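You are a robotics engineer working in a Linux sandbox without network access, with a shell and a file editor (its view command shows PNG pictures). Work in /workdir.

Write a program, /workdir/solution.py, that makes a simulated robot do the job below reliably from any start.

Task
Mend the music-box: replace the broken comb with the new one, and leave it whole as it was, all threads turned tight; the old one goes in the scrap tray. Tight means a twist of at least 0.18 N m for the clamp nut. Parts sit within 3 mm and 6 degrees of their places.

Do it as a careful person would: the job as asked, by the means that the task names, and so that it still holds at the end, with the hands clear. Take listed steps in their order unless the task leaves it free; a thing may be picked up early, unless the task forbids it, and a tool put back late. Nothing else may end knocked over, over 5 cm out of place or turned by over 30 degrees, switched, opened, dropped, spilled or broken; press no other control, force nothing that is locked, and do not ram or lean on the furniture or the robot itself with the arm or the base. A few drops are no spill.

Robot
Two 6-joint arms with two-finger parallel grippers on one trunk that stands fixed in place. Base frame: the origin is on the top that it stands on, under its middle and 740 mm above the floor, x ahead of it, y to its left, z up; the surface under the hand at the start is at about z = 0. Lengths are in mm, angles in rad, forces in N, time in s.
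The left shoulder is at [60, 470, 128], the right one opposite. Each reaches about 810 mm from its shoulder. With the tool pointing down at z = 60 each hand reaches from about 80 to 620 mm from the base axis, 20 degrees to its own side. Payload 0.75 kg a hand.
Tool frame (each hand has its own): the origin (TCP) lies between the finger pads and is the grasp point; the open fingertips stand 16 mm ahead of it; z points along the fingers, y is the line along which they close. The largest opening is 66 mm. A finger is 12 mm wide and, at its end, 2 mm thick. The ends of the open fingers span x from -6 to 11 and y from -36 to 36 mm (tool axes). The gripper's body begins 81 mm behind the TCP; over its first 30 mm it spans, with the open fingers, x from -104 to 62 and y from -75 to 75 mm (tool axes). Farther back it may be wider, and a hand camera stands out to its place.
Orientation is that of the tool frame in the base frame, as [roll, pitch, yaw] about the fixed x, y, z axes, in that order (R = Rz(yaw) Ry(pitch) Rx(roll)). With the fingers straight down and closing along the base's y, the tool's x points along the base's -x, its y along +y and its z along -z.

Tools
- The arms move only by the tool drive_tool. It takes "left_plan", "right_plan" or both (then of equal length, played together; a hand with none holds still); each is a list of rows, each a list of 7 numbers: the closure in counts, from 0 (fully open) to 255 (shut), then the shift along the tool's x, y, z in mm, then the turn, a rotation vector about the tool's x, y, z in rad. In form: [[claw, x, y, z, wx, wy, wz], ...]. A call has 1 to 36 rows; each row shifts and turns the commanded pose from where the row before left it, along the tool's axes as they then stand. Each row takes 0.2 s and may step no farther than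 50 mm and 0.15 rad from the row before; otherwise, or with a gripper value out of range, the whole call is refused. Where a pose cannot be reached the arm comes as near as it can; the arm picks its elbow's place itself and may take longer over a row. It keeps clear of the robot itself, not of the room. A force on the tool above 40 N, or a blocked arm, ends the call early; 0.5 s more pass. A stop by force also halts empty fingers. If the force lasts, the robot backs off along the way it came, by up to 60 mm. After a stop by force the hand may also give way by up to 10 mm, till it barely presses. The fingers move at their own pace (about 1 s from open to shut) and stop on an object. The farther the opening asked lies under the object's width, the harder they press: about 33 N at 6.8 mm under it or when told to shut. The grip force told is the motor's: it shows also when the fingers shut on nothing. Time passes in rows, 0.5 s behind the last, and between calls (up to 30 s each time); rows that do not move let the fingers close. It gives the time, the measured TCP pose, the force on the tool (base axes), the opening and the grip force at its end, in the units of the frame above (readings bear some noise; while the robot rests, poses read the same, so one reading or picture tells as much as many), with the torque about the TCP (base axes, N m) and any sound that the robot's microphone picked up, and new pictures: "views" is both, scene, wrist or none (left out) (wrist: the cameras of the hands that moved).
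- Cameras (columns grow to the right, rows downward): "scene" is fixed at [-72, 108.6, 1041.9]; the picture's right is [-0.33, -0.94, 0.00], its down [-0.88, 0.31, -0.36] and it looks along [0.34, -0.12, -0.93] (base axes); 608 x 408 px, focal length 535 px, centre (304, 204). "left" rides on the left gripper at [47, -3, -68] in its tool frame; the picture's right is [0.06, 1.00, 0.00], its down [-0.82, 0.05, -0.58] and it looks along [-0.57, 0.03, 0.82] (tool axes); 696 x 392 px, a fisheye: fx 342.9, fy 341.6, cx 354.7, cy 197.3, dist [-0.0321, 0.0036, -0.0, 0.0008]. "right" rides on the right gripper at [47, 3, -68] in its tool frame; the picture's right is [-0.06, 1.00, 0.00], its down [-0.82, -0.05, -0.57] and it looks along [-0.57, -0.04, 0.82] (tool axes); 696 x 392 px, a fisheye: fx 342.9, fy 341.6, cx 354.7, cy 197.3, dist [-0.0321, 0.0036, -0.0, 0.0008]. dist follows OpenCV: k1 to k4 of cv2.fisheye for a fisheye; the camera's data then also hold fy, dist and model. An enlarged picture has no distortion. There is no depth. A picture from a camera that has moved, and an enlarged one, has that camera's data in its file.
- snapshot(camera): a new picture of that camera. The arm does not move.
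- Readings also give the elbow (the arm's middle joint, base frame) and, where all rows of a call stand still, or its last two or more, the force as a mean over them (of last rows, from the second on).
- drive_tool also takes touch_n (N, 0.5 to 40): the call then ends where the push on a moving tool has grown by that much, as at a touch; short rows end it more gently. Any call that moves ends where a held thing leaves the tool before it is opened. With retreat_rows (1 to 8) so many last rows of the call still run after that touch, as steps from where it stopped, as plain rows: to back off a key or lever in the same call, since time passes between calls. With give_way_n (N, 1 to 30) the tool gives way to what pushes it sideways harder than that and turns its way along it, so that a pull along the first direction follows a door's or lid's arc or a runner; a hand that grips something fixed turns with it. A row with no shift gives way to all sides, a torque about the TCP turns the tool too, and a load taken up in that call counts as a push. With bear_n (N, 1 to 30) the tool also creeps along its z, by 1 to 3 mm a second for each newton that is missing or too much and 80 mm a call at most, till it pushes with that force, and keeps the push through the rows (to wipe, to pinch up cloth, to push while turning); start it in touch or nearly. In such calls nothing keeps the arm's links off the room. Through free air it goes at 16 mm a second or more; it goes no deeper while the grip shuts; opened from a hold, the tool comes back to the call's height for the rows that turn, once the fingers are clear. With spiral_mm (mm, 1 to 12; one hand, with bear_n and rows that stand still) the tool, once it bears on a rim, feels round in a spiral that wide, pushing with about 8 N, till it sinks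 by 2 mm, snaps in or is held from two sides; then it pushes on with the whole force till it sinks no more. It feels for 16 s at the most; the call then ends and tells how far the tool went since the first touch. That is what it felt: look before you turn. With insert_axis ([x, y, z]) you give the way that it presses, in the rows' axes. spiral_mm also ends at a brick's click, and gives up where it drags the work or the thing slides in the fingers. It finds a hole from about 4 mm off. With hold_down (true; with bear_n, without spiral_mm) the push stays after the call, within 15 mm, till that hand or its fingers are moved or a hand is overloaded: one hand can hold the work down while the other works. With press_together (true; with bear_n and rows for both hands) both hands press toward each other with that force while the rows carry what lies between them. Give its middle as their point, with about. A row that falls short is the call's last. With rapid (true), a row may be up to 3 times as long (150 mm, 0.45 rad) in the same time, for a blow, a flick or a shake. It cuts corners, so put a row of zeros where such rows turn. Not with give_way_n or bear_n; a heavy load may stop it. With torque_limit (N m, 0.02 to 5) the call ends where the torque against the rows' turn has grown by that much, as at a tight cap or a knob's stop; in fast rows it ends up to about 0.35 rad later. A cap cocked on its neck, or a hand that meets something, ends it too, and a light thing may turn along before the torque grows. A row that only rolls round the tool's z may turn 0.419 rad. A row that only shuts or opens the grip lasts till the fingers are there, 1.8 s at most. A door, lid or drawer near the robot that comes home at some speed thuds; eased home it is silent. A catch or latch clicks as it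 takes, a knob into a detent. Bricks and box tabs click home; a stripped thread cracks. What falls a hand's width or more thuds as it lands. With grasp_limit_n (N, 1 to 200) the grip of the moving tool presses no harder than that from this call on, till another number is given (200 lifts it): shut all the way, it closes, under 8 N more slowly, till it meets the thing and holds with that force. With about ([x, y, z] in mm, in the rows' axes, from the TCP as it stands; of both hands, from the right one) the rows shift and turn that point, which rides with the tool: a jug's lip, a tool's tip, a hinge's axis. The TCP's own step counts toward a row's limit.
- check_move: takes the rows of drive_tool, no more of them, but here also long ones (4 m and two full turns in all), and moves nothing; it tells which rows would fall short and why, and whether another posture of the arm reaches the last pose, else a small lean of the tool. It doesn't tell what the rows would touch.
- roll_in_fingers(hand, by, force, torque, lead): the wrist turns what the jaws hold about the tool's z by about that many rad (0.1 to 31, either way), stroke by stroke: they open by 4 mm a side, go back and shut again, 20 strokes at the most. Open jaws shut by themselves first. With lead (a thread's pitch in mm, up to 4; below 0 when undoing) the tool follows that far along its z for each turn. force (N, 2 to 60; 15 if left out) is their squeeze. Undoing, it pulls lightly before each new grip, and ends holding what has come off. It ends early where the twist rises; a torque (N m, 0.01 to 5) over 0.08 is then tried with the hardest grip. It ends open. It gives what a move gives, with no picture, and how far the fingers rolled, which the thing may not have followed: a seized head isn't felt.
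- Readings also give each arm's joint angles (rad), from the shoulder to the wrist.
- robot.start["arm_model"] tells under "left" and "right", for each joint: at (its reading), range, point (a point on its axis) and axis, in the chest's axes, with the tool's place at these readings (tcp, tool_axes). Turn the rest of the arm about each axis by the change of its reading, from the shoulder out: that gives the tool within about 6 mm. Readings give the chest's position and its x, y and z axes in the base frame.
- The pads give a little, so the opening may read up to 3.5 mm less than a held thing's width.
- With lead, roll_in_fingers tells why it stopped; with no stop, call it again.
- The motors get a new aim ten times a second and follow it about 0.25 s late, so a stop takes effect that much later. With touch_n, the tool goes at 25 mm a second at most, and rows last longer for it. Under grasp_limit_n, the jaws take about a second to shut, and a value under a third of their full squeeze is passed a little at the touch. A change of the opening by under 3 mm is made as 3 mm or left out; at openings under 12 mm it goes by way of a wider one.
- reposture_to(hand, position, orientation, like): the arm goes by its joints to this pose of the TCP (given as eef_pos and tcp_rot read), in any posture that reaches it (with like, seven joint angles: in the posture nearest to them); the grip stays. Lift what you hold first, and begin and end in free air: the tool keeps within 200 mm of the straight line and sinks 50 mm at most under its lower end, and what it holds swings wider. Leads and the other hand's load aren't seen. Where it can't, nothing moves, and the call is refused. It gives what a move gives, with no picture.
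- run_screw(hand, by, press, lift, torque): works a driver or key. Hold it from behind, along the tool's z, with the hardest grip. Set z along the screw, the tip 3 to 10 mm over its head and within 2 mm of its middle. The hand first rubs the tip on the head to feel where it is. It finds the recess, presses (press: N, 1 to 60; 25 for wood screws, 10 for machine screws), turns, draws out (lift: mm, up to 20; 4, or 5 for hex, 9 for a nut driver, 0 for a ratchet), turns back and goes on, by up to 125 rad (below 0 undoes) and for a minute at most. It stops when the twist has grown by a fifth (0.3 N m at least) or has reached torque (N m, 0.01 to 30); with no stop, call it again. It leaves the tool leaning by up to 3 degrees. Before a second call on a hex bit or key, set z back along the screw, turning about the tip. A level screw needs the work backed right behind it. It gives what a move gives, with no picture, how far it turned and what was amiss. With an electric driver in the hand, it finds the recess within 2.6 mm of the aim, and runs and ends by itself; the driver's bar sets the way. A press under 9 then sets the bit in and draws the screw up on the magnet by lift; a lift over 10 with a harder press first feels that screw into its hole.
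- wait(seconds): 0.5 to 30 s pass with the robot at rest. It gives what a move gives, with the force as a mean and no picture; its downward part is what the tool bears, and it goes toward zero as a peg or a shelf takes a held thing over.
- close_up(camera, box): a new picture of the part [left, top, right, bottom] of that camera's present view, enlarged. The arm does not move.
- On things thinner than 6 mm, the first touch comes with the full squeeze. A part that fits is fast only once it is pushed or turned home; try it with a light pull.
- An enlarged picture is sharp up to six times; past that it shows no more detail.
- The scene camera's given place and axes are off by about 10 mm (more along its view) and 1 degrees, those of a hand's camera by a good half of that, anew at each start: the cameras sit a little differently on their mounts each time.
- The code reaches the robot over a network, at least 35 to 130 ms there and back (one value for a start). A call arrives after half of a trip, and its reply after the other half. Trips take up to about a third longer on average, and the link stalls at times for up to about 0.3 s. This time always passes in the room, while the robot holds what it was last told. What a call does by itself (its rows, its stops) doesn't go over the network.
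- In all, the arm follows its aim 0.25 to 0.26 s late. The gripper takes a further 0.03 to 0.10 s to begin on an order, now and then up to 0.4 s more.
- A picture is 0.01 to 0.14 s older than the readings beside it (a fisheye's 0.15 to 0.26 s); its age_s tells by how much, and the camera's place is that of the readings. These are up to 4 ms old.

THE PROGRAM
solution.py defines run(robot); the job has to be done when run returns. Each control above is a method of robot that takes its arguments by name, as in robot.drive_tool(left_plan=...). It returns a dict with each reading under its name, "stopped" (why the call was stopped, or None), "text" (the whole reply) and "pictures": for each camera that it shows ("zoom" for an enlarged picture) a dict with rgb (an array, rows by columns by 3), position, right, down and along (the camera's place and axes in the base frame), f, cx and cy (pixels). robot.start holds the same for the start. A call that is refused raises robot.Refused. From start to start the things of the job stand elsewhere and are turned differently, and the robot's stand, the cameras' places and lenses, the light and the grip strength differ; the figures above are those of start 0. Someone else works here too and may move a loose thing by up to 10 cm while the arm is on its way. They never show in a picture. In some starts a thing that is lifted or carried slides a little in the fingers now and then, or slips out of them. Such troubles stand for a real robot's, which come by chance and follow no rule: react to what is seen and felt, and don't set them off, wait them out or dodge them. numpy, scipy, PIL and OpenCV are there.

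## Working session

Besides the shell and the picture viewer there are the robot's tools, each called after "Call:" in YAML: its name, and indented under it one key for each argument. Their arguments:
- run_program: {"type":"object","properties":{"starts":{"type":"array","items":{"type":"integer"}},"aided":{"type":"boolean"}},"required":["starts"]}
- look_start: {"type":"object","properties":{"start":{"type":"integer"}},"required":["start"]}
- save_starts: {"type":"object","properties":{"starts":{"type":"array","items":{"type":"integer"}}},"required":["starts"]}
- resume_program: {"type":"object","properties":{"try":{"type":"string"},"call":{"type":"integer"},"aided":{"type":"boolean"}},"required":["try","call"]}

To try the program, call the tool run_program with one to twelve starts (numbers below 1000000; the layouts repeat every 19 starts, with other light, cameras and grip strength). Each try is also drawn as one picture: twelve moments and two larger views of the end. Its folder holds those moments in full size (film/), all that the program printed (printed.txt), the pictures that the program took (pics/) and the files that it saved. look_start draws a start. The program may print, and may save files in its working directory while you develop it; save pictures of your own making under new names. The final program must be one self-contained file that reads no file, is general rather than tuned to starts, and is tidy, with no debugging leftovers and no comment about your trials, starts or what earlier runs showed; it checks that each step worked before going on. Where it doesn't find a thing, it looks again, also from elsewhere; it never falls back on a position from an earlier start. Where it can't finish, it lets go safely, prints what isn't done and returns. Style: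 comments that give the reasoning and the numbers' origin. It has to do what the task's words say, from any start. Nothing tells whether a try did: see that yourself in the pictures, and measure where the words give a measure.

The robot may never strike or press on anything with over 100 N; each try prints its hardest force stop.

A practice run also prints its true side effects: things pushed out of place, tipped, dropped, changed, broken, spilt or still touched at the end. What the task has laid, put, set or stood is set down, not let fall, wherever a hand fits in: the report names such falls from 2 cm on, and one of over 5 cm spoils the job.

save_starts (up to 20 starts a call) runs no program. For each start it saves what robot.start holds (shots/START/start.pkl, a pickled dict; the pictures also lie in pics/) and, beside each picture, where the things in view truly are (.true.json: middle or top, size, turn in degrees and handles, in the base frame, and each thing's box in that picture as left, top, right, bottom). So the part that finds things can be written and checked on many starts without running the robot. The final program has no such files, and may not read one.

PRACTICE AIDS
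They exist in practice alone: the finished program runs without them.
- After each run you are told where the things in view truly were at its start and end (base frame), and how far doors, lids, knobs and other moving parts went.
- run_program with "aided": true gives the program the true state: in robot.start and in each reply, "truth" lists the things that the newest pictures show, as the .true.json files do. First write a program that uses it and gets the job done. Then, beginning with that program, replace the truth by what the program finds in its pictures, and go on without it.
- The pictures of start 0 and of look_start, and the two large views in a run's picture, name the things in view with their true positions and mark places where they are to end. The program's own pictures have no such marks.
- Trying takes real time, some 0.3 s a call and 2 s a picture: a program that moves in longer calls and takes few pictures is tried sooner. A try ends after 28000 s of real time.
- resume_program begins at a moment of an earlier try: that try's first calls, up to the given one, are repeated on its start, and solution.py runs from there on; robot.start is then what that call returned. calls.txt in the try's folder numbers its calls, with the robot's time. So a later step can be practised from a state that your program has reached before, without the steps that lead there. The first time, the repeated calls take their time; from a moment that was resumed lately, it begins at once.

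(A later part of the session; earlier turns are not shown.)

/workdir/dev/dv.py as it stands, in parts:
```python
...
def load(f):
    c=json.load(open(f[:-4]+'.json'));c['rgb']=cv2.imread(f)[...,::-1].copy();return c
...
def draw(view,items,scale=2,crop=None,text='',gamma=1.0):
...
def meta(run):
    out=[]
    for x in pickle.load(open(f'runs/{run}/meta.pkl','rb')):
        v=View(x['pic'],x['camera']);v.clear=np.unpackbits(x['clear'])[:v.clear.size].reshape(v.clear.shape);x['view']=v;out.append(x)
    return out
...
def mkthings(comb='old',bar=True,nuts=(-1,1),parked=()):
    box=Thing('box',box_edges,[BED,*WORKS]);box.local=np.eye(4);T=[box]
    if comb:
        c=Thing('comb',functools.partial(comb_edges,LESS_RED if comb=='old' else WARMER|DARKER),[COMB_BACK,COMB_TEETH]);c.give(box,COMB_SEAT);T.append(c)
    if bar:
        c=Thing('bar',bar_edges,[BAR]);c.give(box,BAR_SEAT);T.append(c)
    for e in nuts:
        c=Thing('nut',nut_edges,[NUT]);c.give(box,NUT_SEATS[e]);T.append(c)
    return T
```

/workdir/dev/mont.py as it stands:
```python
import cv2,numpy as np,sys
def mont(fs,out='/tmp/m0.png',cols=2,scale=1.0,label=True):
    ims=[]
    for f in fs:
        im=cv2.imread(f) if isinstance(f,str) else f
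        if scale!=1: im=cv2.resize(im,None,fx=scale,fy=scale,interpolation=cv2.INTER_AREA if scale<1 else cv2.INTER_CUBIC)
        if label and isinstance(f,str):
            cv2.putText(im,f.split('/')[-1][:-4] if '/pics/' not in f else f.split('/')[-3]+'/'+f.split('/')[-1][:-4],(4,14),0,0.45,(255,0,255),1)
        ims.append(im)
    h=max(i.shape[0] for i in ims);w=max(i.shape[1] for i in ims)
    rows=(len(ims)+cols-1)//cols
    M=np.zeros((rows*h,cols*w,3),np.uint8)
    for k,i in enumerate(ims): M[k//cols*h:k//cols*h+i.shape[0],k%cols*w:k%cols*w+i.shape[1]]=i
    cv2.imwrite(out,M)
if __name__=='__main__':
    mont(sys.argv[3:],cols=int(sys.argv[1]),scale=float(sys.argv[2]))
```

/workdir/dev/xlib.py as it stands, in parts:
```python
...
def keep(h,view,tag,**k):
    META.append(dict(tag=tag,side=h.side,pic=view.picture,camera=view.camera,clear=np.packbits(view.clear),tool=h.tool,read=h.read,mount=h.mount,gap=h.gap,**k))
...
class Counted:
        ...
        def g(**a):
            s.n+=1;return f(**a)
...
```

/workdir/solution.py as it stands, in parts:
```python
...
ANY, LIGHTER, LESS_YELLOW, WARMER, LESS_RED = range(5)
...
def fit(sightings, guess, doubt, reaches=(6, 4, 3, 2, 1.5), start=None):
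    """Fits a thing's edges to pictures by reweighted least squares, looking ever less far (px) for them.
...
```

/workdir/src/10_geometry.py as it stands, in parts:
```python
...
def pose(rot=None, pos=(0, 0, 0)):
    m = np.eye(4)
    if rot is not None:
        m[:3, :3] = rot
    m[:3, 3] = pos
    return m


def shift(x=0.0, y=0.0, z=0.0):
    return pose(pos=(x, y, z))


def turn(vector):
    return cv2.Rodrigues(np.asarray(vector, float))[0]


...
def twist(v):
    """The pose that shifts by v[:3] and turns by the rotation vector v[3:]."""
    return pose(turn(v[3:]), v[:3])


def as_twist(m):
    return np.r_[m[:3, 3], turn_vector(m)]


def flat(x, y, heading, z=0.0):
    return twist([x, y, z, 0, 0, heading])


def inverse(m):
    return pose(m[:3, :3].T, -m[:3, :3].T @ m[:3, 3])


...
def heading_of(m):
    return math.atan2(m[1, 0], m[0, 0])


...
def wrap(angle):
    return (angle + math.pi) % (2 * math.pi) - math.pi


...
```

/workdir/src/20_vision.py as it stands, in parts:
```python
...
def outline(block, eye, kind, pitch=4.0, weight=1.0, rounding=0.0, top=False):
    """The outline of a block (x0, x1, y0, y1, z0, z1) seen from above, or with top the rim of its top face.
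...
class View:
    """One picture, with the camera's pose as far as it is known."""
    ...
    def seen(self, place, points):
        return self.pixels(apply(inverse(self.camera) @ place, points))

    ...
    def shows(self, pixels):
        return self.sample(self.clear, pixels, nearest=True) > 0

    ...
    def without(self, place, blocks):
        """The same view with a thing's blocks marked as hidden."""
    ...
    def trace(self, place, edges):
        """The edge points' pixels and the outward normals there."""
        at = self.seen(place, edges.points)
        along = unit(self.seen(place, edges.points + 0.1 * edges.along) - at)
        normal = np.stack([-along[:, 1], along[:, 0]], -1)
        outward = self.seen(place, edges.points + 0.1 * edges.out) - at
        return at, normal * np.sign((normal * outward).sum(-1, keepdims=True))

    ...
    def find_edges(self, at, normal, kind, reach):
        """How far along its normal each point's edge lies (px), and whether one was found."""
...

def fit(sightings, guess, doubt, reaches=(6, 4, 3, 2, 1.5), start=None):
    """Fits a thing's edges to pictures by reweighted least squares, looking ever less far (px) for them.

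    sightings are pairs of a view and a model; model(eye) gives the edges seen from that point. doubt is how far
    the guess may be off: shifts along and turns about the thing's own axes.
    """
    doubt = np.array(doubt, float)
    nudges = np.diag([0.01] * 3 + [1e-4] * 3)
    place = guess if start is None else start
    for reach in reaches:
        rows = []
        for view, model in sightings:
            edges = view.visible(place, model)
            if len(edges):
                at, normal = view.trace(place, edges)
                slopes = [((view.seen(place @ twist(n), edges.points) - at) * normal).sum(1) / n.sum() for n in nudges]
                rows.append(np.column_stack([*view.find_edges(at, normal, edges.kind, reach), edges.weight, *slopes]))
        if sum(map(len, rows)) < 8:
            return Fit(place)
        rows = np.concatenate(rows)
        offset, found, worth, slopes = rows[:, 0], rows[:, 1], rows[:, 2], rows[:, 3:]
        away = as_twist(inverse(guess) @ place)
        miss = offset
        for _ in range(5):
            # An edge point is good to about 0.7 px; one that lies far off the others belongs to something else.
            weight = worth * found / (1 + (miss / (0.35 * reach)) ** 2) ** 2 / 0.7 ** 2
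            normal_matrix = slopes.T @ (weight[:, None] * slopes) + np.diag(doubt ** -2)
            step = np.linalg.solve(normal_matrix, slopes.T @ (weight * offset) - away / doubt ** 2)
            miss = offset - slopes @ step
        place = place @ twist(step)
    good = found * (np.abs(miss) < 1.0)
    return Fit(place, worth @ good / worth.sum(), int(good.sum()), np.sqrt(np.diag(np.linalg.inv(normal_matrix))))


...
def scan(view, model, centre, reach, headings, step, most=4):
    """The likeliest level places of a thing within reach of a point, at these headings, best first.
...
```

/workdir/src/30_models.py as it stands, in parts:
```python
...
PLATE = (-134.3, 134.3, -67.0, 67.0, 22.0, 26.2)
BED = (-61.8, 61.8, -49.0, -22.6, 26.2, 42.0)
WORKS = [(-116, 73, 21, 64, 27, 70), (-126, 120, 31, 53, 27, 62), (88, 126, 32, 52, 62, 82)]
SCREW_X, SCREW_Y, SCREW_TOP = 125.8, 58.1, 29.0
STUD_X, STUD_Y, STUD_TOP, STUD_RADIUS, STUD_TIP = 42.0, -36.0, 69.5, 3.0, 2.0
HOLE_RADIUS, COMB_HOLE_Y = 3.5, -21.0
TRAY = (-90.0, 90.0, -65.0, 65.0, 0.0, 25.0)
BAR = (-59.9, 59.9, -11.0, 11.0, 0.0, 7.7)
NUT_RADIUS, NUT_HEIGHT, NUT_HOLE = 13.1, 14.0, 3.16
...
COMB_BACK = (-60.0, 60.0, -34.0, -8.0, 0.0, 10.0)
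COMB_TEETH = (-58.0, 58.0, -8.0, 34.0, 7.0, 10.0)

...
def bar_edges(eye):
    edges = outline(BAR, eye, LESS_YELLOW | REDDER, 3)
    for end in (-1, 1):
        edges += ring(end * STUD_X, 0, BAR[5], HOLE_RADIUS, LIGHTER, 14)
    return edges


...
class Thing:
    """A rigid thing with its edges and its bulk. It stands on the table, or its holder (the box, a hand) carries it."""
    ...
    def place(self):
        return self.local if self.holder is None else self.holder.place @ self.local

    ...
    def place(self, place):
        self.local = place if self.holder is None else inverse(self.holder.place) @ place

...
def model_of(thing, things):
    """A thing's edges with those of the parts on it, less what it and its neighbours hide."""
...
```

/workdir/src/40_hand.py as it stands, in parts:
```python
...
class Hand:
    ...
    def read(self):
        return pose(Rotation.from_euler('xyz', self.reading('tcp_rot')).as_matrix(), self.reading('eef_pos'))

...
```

View /tmp/m0.png

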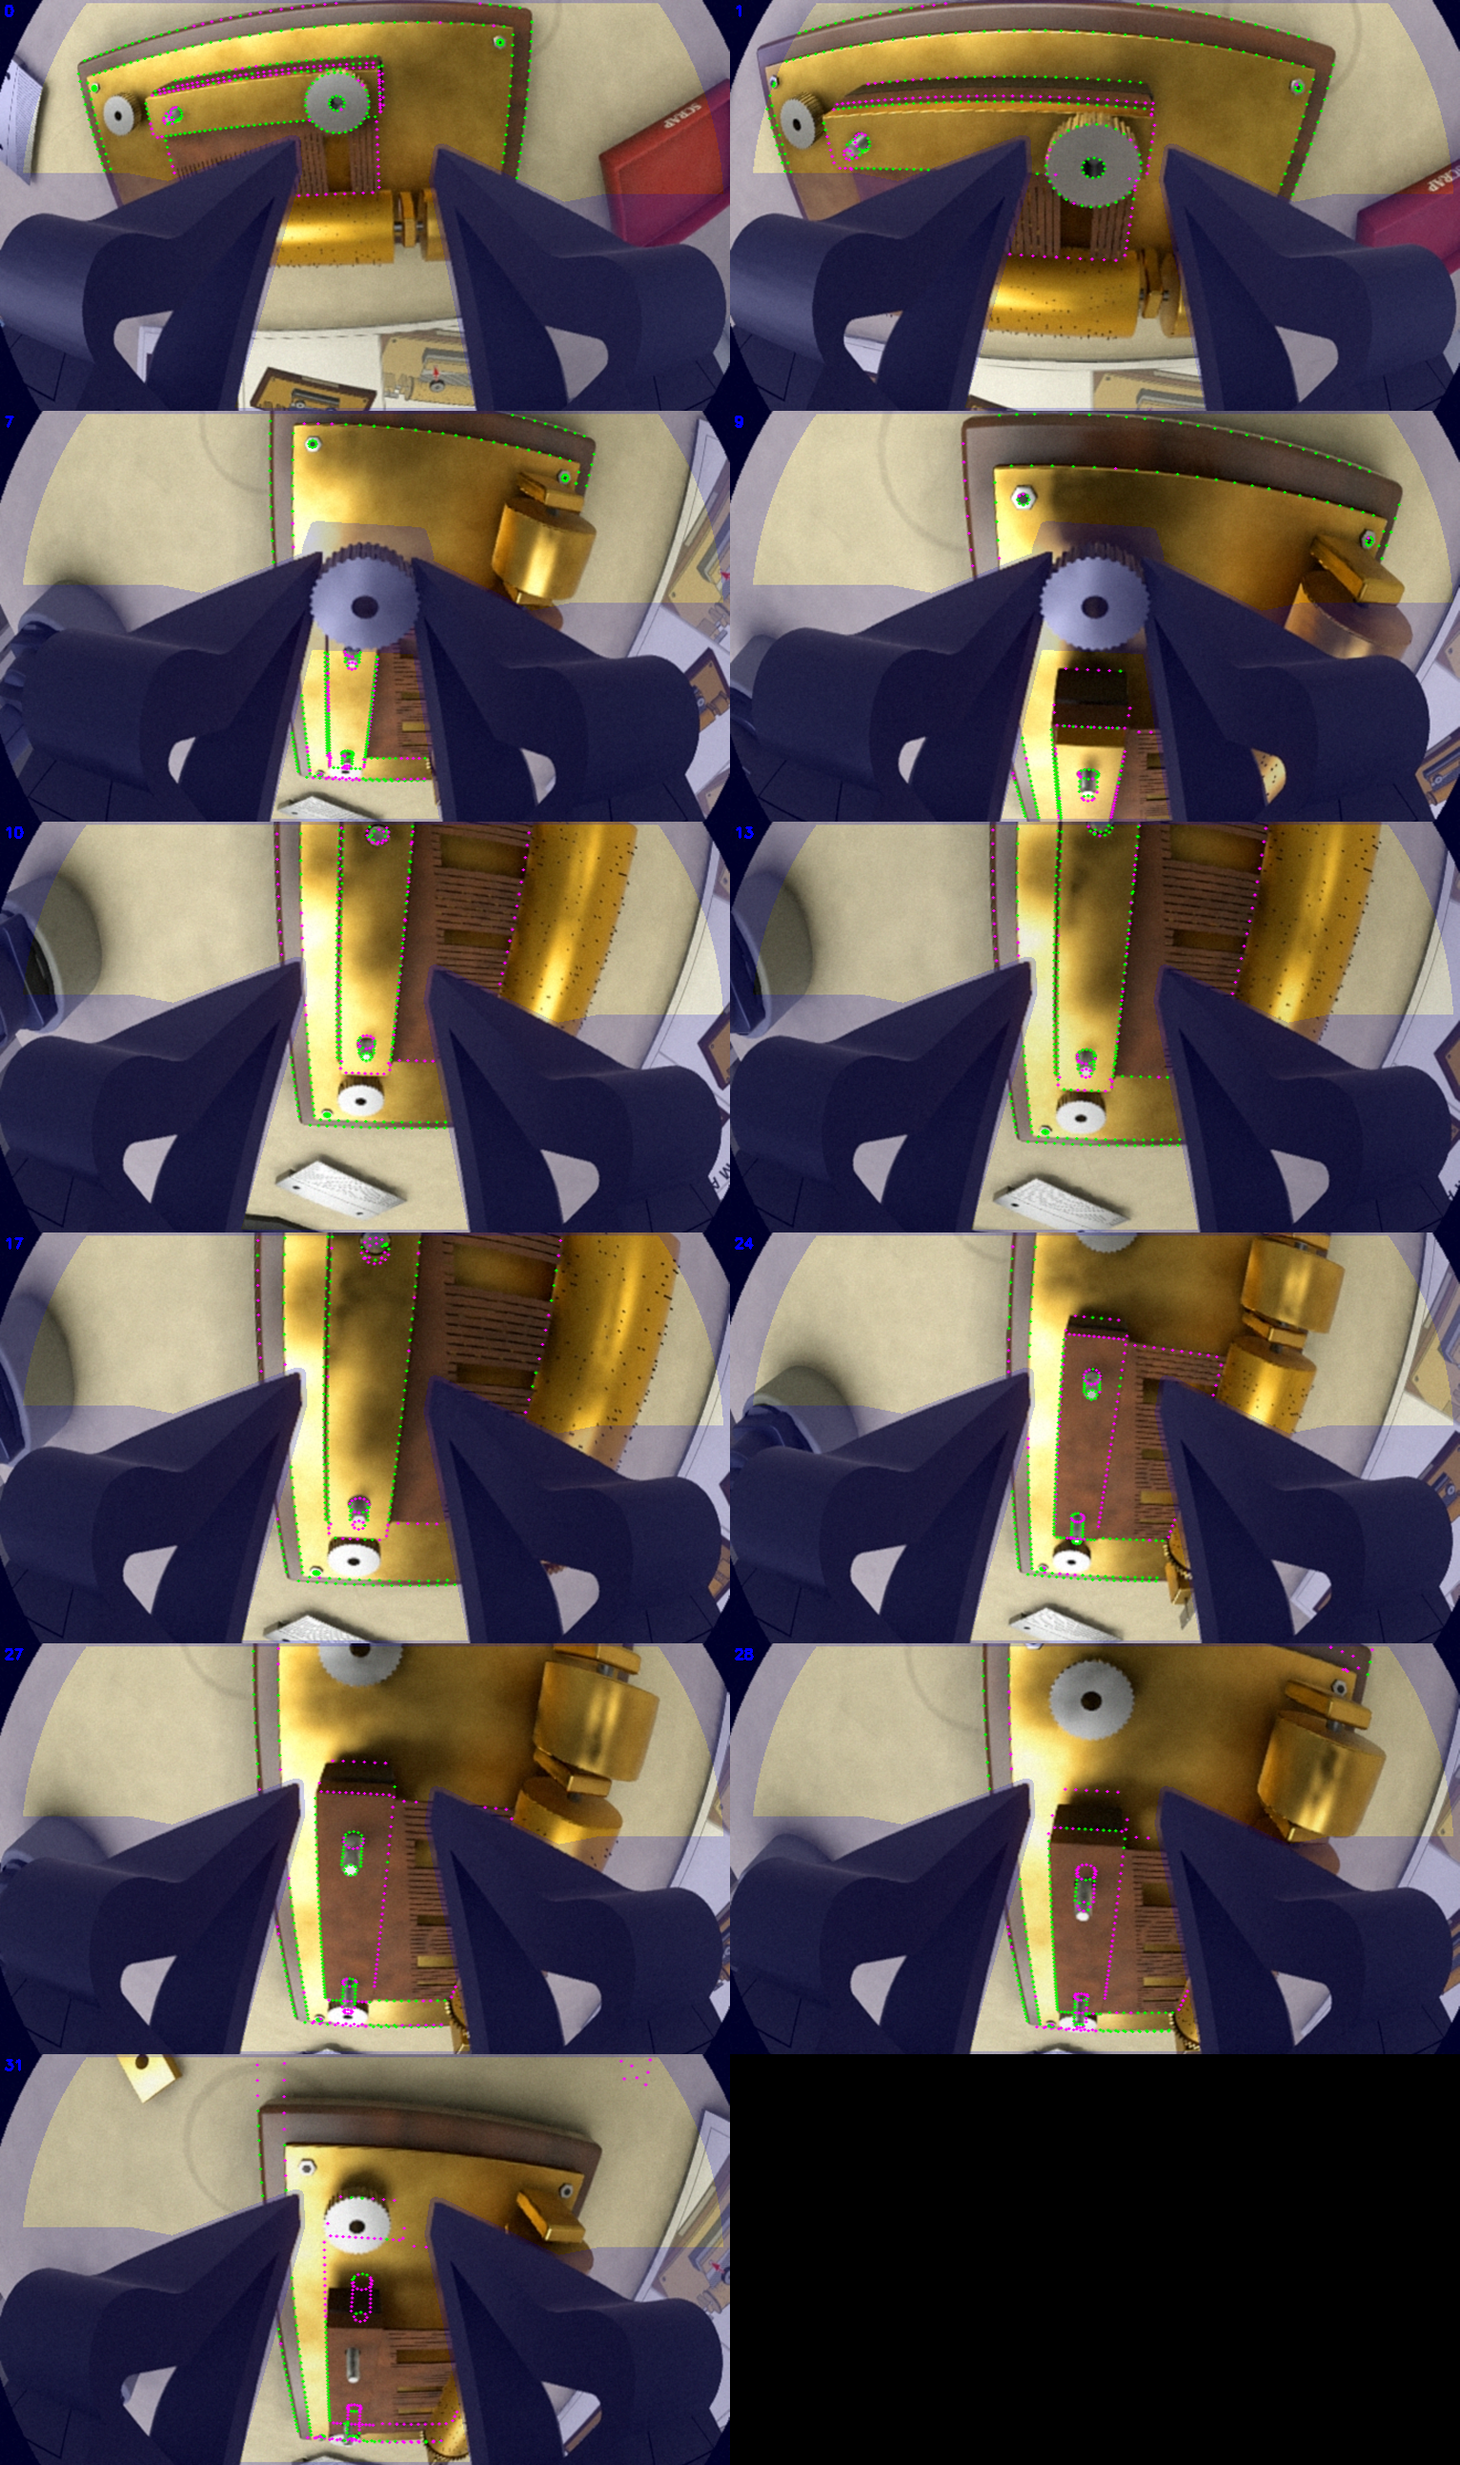

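```bash
cd /workdir && cat > /tmp/a.py <<'E'
exec(open('dev/dv.py').read())
M=meta('014_start8')
def big(i,box,s=4):
    im=M[i]['pic']['rgb'][box[1]:box[3],box[0]:box[2],::-1];im=(255*(im/255.)**.7).astype(np.uint8)
    return cv2.resize(im,None,fx=s,fy=s,interpolation=cv2.INTER_CUBIC)
mont([big(27,(230,90,430,390),3),big(9,(250,200,450,390),3),big(28,(460,0,660,200),3)],cols=3)
E
python /tmp/a.py
```

```text
(no output)
```

View /tmp/m0.png

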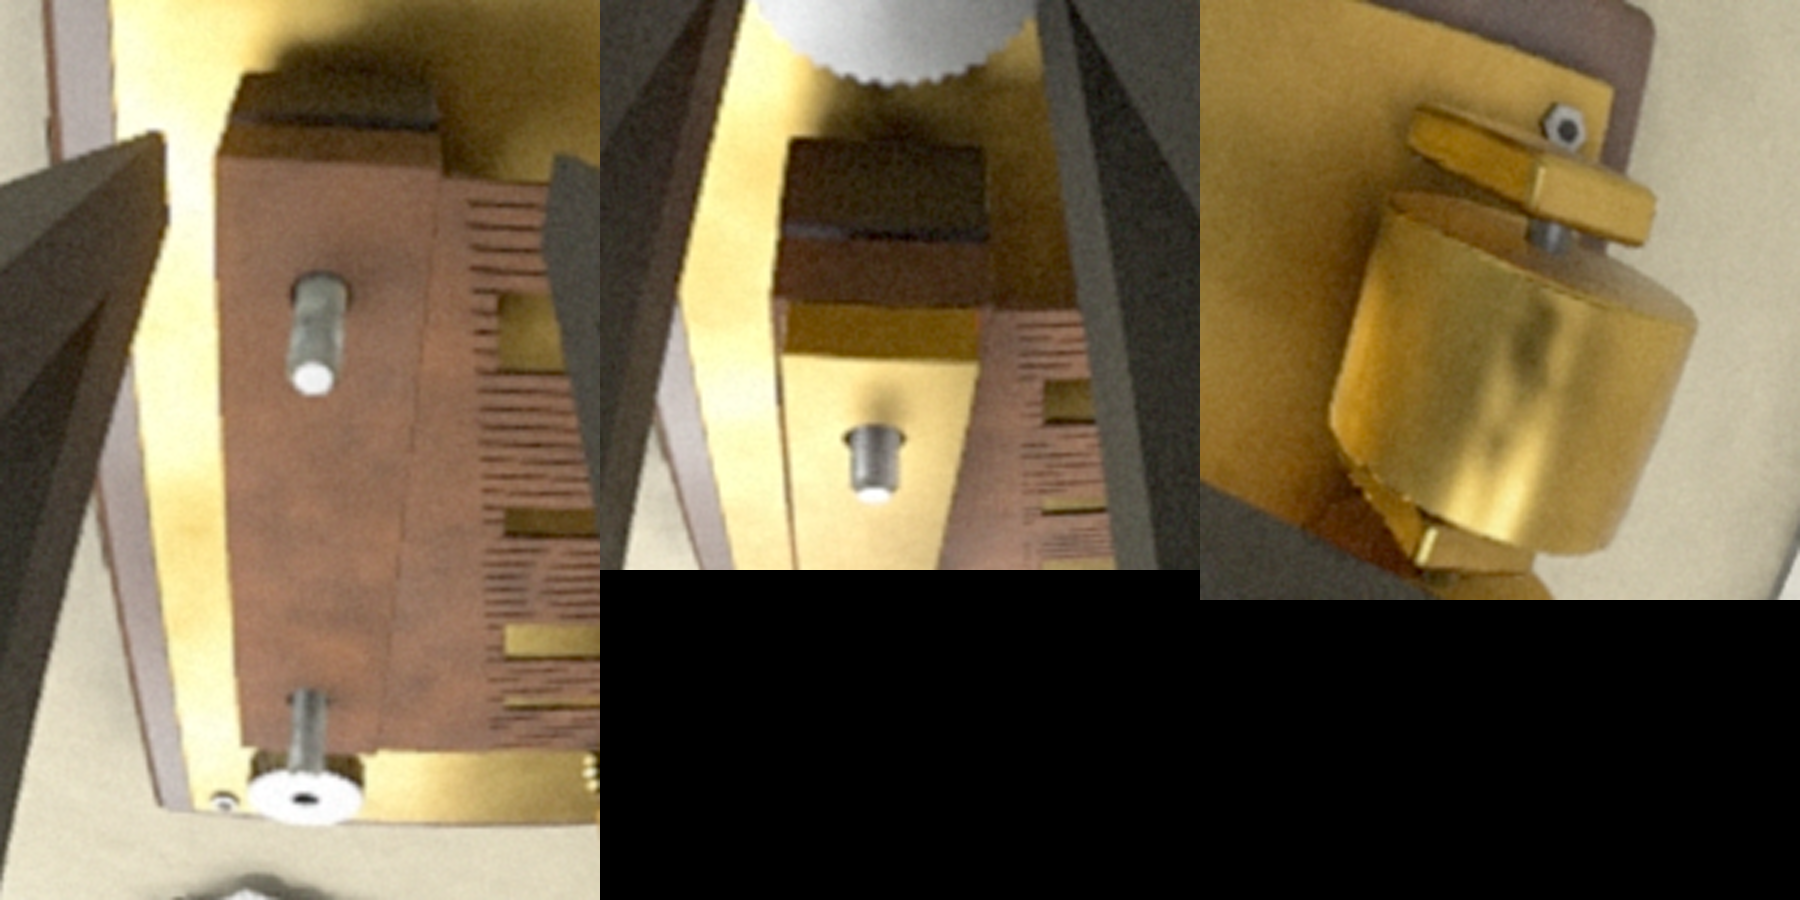

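```bash
cd /workdir && python - <<'E'
m=open('src/30_models.py').read()
m=m.replace("edges = outline(BAR, eye, LESS_YELLOW | REDDER, 3)","edges = outline(BAR, eye, LESS_YELLOW | REDDER | DARKER, 3, top=True)")
m=m.replace("COMB_TEETH = (-58.0, 58.0, -8.0, 34.0, 7.0, 10.0)","COMB_TEETH = (-58.0, 58.0, -12.0, 34.0, 7.0, 10.0)")
m=m.replace("WORKS = [(-116, 73, 21, 64, 27, 70)","WORKS = [(-116, 73, 17, 64, 27, 70)")
open('src/30_models.py','w').write(m)
d=open('dev/dv.py').read().replace("LESS_RED if comb=='old' else WARMER|DARKER","LESS_RED|DARKER if comb=='old' else WARMER|DARKER")
d+='''
def getp(k):
    return globals()[k] if isinstance(k,str) else globals()[k[0]][k[1]]
def setp(k,v):
    if isinstance(k,str): globals()[k]=v;return
    b=list(globals()[k[0]]);b[k[1]]=v
    if len(k)>2: b[k[2]]=-v
    globals()[k[0]]=tuple(b)
def bundle(items,free,reaches=(3,2,1.5,1.5),doubt=(20,20,20,.06,.06,.06)):
    """items: [views,model,place]; dims are module constants"""
    nud=np.diag([.01]*3+[1e-4]*3);nf=len(free)
    for reach in reaches:
        H=np.eye(nf)*.05;g=np.zeros(nf);keep=[];tot=good=0;ss=[]
        for vs,m,p in items:
            R=[]
            for v in vs:
                eye=v.eye(p);e0=m(eye);sel=v.shows(v.seen(p,e0.points));e=e0[sel]
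                if len(e)<5: continue
                at,n=v.trace(p,e);off,fd=v.find_edges(at,n,e.kind,reach)
                Jp=np.stack([((v.seen(p@twist(k),e.points)-at)*n).sum(1)/k.sum() for k in nud],1);Jd=[]
                for k in free:
                    o=getp(k);setp(k,o+1e-5);e1=m(eye);setp(k,o)
                    Jd.append(((v.seen(p,e1.points[sel])-at)*n).sum(1)/1e-5 if len(e1)==len(e0) else np.zeros(len(e)))
                R.append((Jp,np.array(Jd).T,off,fd,fd*e.weight/(1+(off/(.35*reach))**2)**2))
            Jp,Jd,off,fd,w=(np.concatenate(c) for c in zip(*R))
            A=Jp.T@(w[:,None]*Jp)+np.diag(np.array(doubt)**-2.)*.5;B=Jp.T@(w[:,None]*Jd);b=Jp.T@(w*off)
            H+=Jd.T@(w[:,None]*Jd)-B.T@np.linalg.solve(A,B);g+=Jd.T@(w*off)-B.T@np.linalg.solve(A,b)
            keep.append((A,B,b));tot+=len(off);good+=(fd&(abs(off)<1)).sum();ss+=list(abs(off[fd]))
        d=np.linalg.solve(H,g)
        for k,x in zip(free,d):setp(k,getp(k)+x)
        for it,k in zip(items,keep): it[2]=it[2]@twist(np.linalg.solve(k[0],k[2]-k[1]@d))
        print(reach,round(good/tot,3),round(np.median(ss),3),{str(k):round(float(getp(k)),2) for k in free})
'''
open('dev/dv.py','w').write(d)
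E
cat > /tmp/a.py <<'E'
exec(open('dev/dv.py').read())
M=meta('014_start8');items=[];idx=[0,1,2,3,4,5,7,8,9,10,13,14,15,16,17,24,27,28,29,30,31]
for i in idx:
    x=M[i];v=x['view'];T=mkthings(bar=i<24,nuts=(-1,) if i<7 else ())
    if 7<=i<=9: v=v.without(x['tool']@shift(0,0,20)@pose(turn([math.pi,0,0])),[(-14,14,-14,14,0,15)])
    m=model_of(T[0],T);g=flat(257,0,math.radians(-96))
    c=[c for dz in(-8,0,8) for c in scan(v,m,g[:3,3]+[0,0,dz],75,heading_of(g)+np.radians([-4,0,4]),2.,3)]
    F=[fit([(v,m)],p,[20,20,20,.06,.06,.06],(10,6,6,4,4,3,2,1.5)) for _,p in c];f=max(F,key=lambda f:f.score)
    print(i,round(f.score,2),(inverse(f.place)@x['tool'])[:3,3],(inverse(f.place)@x['tool']@inverse(x['read']))[:3,3]);items.append([[v],m,f.place])
bundle(items,['STUD_TOP','STUD_RADIUS','STUD_TIP','HOLE_RADIUS',('BED',1,0),('BED',2),('BED',3),('COMB_BACK',1,0),('COMB_BACK',2),('COMB_TEETH',1,0),('BAR',1,0),('BAR',3,2)],(4,3,3,2,2,1.5,1.5))
mont([draw(it[0][0],[(it[1],it[2])],2.2,crop=(200,0,560,392),text=str(i)) for i,it in zip(idx,items) if i in(7,9,17,24,27,28,29,31)],cols=4,scale=.6)
E
python /tmp/a.py
```

```text
0 0.77 [-54.13 -29.31 144.11] [ -22.96 -271.12   18.52]
1 0.74 [-42.39 -35.5   90.61] [ -21.4  -265.75   14.73]
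2 0.78 [-40.   -34.63  94.58] [ -21.31 -265.9    14.78]
3 0.74 [-42.8  -36.64  91.67] [ -20.9  -266.37   15.37]
4 0.77 [-41.13 -34.85  99.62] [ -21.48 -266.23   14.66]
5 0.76 [-42.5  -37.03  99.06] [ -21.22 -266.83   15.32]
7 0.68 [-97.53 -34.35 110.93] [ -17.72 -270.91   11.84]
8 0.72 [-103.21  -33.59   63.84] [ -16.59 -267.9     9.92]
9 0.7 [-105.4   -36.94   53.77] [ -16.42 -267.75   11.25]
10 0.64 [ -1.33 -38.02 109.47] [ -22.09 -262.23   15.54]
13 0.76 [  3.22 -35.03  96.43] [ -21.96 -261.07   16.47]
14 0.66 [ -1.35 -37.9   81.73] [ -20.23 -260.81   15.83]
15 0.79 [  5.94 -38.07  85.75] [ -20.24 -260.24   15.75]
16 0.75 [  8.36 -34.29  82.35] [ -20.29 -259.62   16.88]
17 0.77 [  2.81 -36.06  81.16] [ -20.84 -260.33   17.31]
24 0.7 [-55.69 -36.45 120.29] [  -2.09 -265.25   14.06]
27 0.67 [-62.15 -32.25  87.  ] [   0.86 -262.82   13.02]
28 0.66 [-80.77 -33.6   82.3 ] [   2.51 -264.19   12.64]
29 0.51 [-114.21  -38.76   90.53] [   5.28 -267.13    9.26]
30 0.43 [-61.51 -34.72  81.04] [  54.96 -273.54    4.85]
31 0.42 [-120.61  -35.92   69.93] [   6.27 -275.57    6.41]
4 0.679 0.328 {'STUD_TOP': 69.51, 'STUD_RADIUS': 3.01, 'STUD_TIP': 1.97, 'HOLE_RADIUS': 3.65, "('BED', 1, 0)": 61.72, "('BED', 2)": -48.84, "('BED', 3)": -22.34, "('COMB_BACK', 1, 0)": 59.92, "('COMB_BACK', 2)": -34.01, "('COMB_TEETH', 1, 0)": 58.04, "('BAR', 1, 0)": 59.99, "('BAR', 3, 2)": 10.99}
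3 0.711 0.308 {'STUD_TOP': 69.18, 'STUD_RADIUS': 2.99, 'STUD_TIP': 1.95, 'HOLE_RADIUS': 3.74, "('BED', 1, 0)": 61.7, "('BED', 2)": -48.87, "('BED', 3)": -22.3, "('COMB_BACK', 1, 0)": 59.93, "('COMB_BACK', 2)": -34.02, "('COMB_TEETH', 1, 0)": 58.04, "('BAR', 1, 0)": 60.0, "('BAR', 3, 2)": 10.98}
3 0.715 0.306 {'STUD_TOP': 68.88, 'STUD_RADIUS': 2.99, 'STUD_TIP': 1.95, 'HOLE_RADIUS': 3.8, "('BED', 1, 0)": 61.68, "('BED', 2)": -48.87, "('BED', 3)": -22.29, "('COMB_BACK', 1, 0)": 59.94, "('COMB_BACK', 2)": -34.02, "('COMB_TEETH', 1, 0)": 58.05, "('BAR', 1, 0)": 60.03, "('BAR', 3, 2)": 10.97}
2 0.734 0.287 {'STUD_TOP': 68.68, 'STUD_RADIUS': 2.98, 'STUD_TIP': 1.95, 'HOLE_RADIUS': 3.82, "('BED', 1, 0)": 61.69, "('BED', 2)": -48.88, "('BED', 3)": -22.28, "('COMB_BACK', 1, 0)": 59.94, "('COMB_BACK', 2)": -34.02, "('COMB_TEETH', 1, 0)": 58.04, "('BAR', 1, 0)": 60.03, "('BAR', 3, 2)": 10.97}
2 0.74 0.285 {'STUD_TOP': 68.47, 'STUD_RADIUS': 2.97, 'STUD_TIP': 1.95, 'HOLE_RADIUS': 3.84, "('BED', 1, 0)": 61.69, "('BED', 2)": -48.88, "('BED', 3)": -22.27, "('COMB_BACK', 1, 0)": 59.95, "('COMB_BACK', 2)": -34.02, "('COMB_TEETH', 1, 0)": 58.03, "('BAR', 1, 0)": 60.03, "('BAR', 3, 2)": 10.97}
1.5 0.748 0.274 {'STUD_TOP': 68.34, 'STUD_RADIUS': 2.96, 'STUD_TIP': 1.95, 'HOLE_RADIUS': 3.84, "('BED', 1, 0)": 61.72, "('BED', 2)": -48.88, "('BED', 3)": -22.25, "('COMB_BACK', 1, 0)": 59.96, "('COMB_BACK', 2)": -34.02, "('COMB_TEETH', 1, 0)": 58.02, "('BAR', 1, 0)": 60.03, "('BAR', 3, 2)": 10.96}
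1.5 0.751 0.264 {'STUD_TOP': 68.26, 'STUD_RADIUS': 2.96, 'STUD_TIP': 1.95, 'HOLE_RADIUS': 3.85, "('BED', 1, 0)": 61.77, "('BED', 2)": -48.89, "('BED', 3)": -22.22, "('COMB_BACK', 1, 0)": 59.96, "('COMB_BACK', 2)": -34.01, "('COMB_TEETH', 1, 0)": 58.01, "('BAR', 1, 0)": 60.03, "('BAR', 3, 2)": 10.96}
```

View /tmp/m0.png

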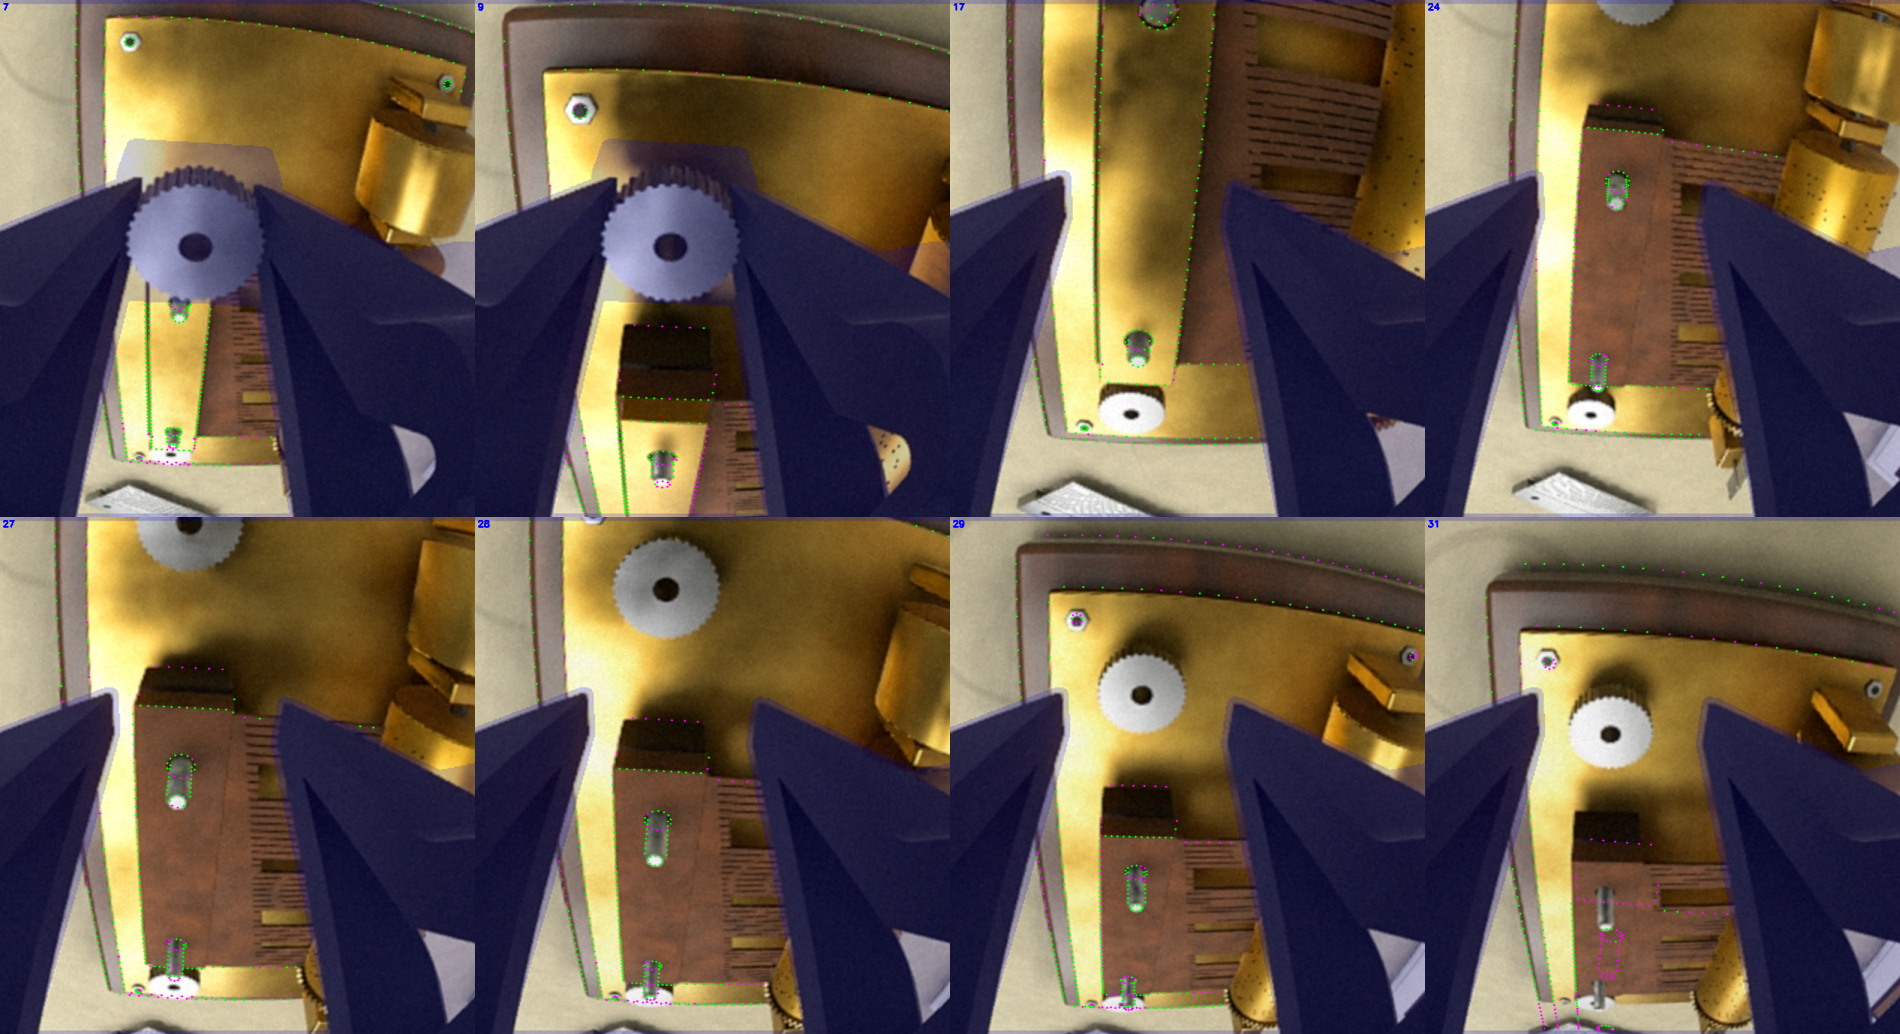

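```bash
cd /workdir && python - <<'E'
m=open('src/30_models.py').read()
m=m.replace("42.0, -36.0, 69.5, 3.0, 2.0","42.0, -36.0, 68.0, 3.0, 2.0").replace("HOLE_RADIUS, COMB_HOLE_Y = 3.5,","HOLE_RADIUS, COMB_HOLE_Y = 3.8,")
m=m.replace("BED = (-61.8, 61.8, -49.0, -22.6,","BED = (-61.8, 61.8, -48.9, -22.3,").replace("BAR = (-59.9, 59.9, -11.0, 11.0, 0.0, 7.7)","BAR = (-60.0, 60.0, -11.0, 11.0, 0.0, 7.8)")
open('src/30_models.py','w').write(m)
s=open('src/20_vision.py').read()
s=s.replace("def fit(sightings, guess, doubt, reaches=(6, 4, 3, 2, 1.5), start=None):","def fit(sightings, guess, doubt, reaches=(6, 4, 3, 2, 1.5), start=None, pivot=(0, 0, 0)):")
s=s.replace("""    the guess may be off: shifts along and turns about the thing's own axes.""","""    the guess may be off: shifts along the thing's own axes, and turns about them at the pivot.""")
s=s.replace("""    place = guess if start is None else start
""","""    place = guess if start is None else start
    there = shift(*pivot)
    back = inverse(there)
""")
s=s.replace("view.seen(place @ twist(n), edges.points)","view.seen(place @ there @ twist(n) @ back, edges.points)")
s=s.replace("away = as_twist(inverse(guess) @ place)","away = as_twist(inverse(guess @ there) @ place @ there)")
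s=s.replace("        place = place @ twist(step)\n","        place = place @ there @ twist(step) @ back\n")
open('src/20_vision.py','w').write(s)
E
cat > /tmp/a.py <<'E'
exec(open('dev/dv.py').read())
import time
T=mkthings();tray=Thing('tray',tray_edges,[]);comb=Thing('c',functools.partial(comb_edges,WARMER),[]);tray.local=comb.local=np.eye(4)
for s in range(19):
    v=View(load(f'shots/{s}/pics/000_scene.png'));tt={t['name']:t for t in json.load(open(f'shots/{s}/pics/000_scene.true.json'))['things']}
    line_=f'{s} '
    for name,m,n,sym in(('musical box',model_of(T[0],T),90,360),('scrap tray',model_of(tray,[tray]),36,180),('new comb',model_of(comb,[comb]),60,360)):
        t=time.time();c=scan(v,m,np.array([300,0,0.]),(240,540),np.radians(np.arange(n)*sym/n),3,4);t1=time.time()-t
        F=[fit([(v,m)],p,[20,20,8,.015,.015,.1],(4,3,2,1.5)) for _,p in c];k=int(np.argmax([f.score for f in F]));f=F[k]
        if name in tt: e=np.r_[f.place[:2,3]-tt[name]['centre'][:2],wrap(heading_of(f.place)-math.radians(tt[name]['yaw']))*57.3].round(0)
        else: e='none'
        line_+=f"| {name[-4:]} {np.array([x for x,_ in c[:3]])} {np.array([f.score for f in F])} {e} {t1:.1f}s "
    print(line_,flush=True)
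E
python /tmp/a.py
```

```text
0 |  box [0.78 0.77 0.59] [0.63 0.77 0.27 0.4 ] [ 5.  9. -0.] 10.3s | tray [0.75 0.69 0.51] [0.54 0.42 0.4  0.31] [  8.   9. 180.] 0.7s | comb [0.86 0.78 0.73] [0.81 0.59 0.43 0.45] [-1. 13.  0.] 1.3s 
1 |  box [0.76 0.7  0.56] [0.73 0.6  0.7  0.45] [ 8.  3. -0.] 9.3s | tray [1.   0.62 0.58] [0.89 0.88 0.88 0.54] [   8.    7. -180.] 0.7s | comb [0.9  0.74 0.72] [0.8  0.46 0.51 0.52] [8. 3. 1.] 1.3s 
2 |  box [0.8  0.79 0.59] [0.57 0.72 0.35 0.37] [ 6. 13. -0.] 9.2s | tray [0.68 0.55 0.53] [0.41 0.37 0.34 0.32] [  3.  15. 179.] 0.7s | comb [0.97 0.8  0.8 ] [0.92 0.6  0.5  0.32] [ 1. 18. -1.] 1.3s 
3 |  box [0.8  0.77 0.56] [0.55 0.7  0.35 0.32] [27. 14.  1.] 11.0s | tray [1.   0.68 0.65] [0.86 0.86 0.56 0.45] [  25.   16. -179.] 0.7s | comb [0.84 0.77 0.7 ] [0.91 0.46 0.42 0.65] [31. 15.  0.] 1.3s 
4 |  box [0.73 0.67 0.54] [0.71 0.55 0.29 0.29] [ 6. -9.  1.] 9.5s | tray [0.64 0.63 0.53] [0.6  0.47 0.46 0.47] [  28. -411. -159.] 0.7s | comb [0.84 0.75 0.74] [0.53 0.46 0.91 0.48] [ 11. -14.   1.] 1.3s 
5 |  box [0.84 0.79 0.7 ] [0.71 0.8  0.53 0.47] [13.  9.  0.] 9.7s | tray [0.64 0.53 0.52] [0.47 0.41 0.35 0.42] [ 14.  11. 180.] 0.6s | comb [0.73 0.69 0.67] [0.56 0.41 0.54 0.39] [-136.  267. -131.] 1.1s 
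6 |  box [0.78 0.68 0.62] [0.73 0.45 0.63 0.31] [-3. 23.  0.] 7.8s | tray [0.86 0.71 0.68] [0.75 0.56 0.33 0.52] [  -7.   27. -180.] 0.6s | comb [0.74 0.73 0.72] [0.45 0.45 0.34 0.27] [-67. 309. 100.] 1.1s 
7 |  box [0.8  0.78 0.56] [0.62 0.76 0.28 0.21] [ 3.  3. -0.] 8.3s | tray [1.   0.57 0.56] [0.85 0.84 0.15 0.45] [   6.    4. -180.] 0.6s | comb [0.95 0.79 0.76] [0.88 0.57 0.5  0.63] [ 0.  7. -0.] 1.1s 
8 |  box [0.8  0.71 0.64] [0.69 0.48 0.4  0.36] [-35. -11.   1.] 7.6s | tray [0.94 0.8  0.69] [0.82 0.82 0.82 0.44] [ -17.   12. -179.] 0.6s | comb [0.62 0.61 0.6 ] [0.21 0.24 0.32 0.25] [  97.  339. -146.] 1.3s 
9 |  box [0.79 0.78 0.52] [0.79 0.67 0.45 0.31] [-4. -4.  1.] 9.9s | tray [0.92 0.68 0.59] [0.73 0.73 0.75 0.39] [  -8.   -0. -179.] 0.7s | comb [0.71 0.68 0.68] [0.56 0.5  0.89 0.44] [ 2. -5.  2.] 1.2s 
10 |  box [0.84 0.78 0.57] [0.6  0.72 0.42 0.39] [ 5. 10.  0.] 9.1s | tray [0.65 0.63 0.56] [0.38 0.45 0.44 0.45] [ -40. -379.  167.] 0.7s | comb [0.83 0.78 0.75] [0.67 0.59 0.91 0.44] [ 5. 14. -0.] 1.3s 
11 |  box [0.76 0.76 0.56] [0.63 0.81 0.44 0.4 ] [11. -8. -1.] 9.1s | tray [0.65 0.52 0.45] [0.54 0.54 0.52 0.53] [ 16.  -5. 180.] 0.6s | comb [0.68 0.65 0.63] [0.9  0.36 0.37 0.48] [ 10. -11.  -1.] 1.2s 
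12 |  box [0.8  0.8  0.54] [0.63 0.78 0.37 0.38] [14. -1.  1.] 9.8s | tray [0.65 0.5  0.5 ] [0.44 0.36 0.26 0.43] [  12.    3. -179.] 0.7s | comb [0.79 0.78 0.76] [0.67 0.82 0.59 0.33] [17.  3.  1.] 1.2s 
13 |  box [0.77 0.77 0.57] [0.75 0.78 0.55 0.43] [ 5.  0. -0.] 10.5s | tray [0.95 0.64 0.64] [0.78 0.78 0.78 0.37] [   9.    5. -180.] 0.7s | comb [0.74 0.64 0.5 ] [0.53 0.46 0.28 0.27] [-208.  250.   44.] 1.4s 
14 |  box [0.72 0.72 0.56] [0.74 0.58 0.33 0.58] [23.  6. -0.] 10.7s | tray [1.   0.65 0.64] [0.85 0.86 0.85 0.42] [ 30.   9. 180.] 0.6s | comb [0.8  0.77 0.75] [0.59 0.56 0.92 0.6 ] [18.  6. -1.] 1.3s 
15 |  box [0.75 0.72 0.56] [0.78 0.69 0.51 0.39] [-12.  19.   1.] 8.9s | tray [0.8  0.74 0.61] [0.59 0.59 0.59 0.22] [ -13.   26. -180.] 0.6s | comb [0.92 0.75 0.75] [0.91 0.75 0.49 0.54] [-8. 18.  1.] 1.1s 
16 |  box [0.79 0.74 0.63] [0.65 0.77 0.5  0.47] [-17.  18.   0.] 9.3s | tray [0.57 0.52 0.49] [0.36 0.32 0.28 0.36] [  12.  -21. -179.] 0.6s | comb [0.78 0.71 0.7 ] [0.92 0.5  0.44 0.66] [-15.  18.  -0.] 1.1s 
17 |  box [0.84 0.69 0.6 ] [0.49 0.35 0.26 0.35] [2. 6. 0.] 7.5s | tray [0.95 0.69 0.68] [0.75 0.75 0.39 0.46] [   4.    9. -179.] 0.5s | comb [0.84 0.71 0.69] [0.9  0.58 0.36 0.27] [ 3. -2.  1.] 1.1s 
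18 |  box [0.8  0.79 0.59] [0.57 0.75 0.37 0.39] [-3. 11.  0.] 8.4s | tray [0.73 0.58 0.57] [0.54 0.55 0.36 0.36] [  -1.   13. -180.] 0.6s | comb [0.79 0.74 0.7 ] [0.56 0.51 0.57 0.74] [-1.  9.  0.] 1.0s 
```

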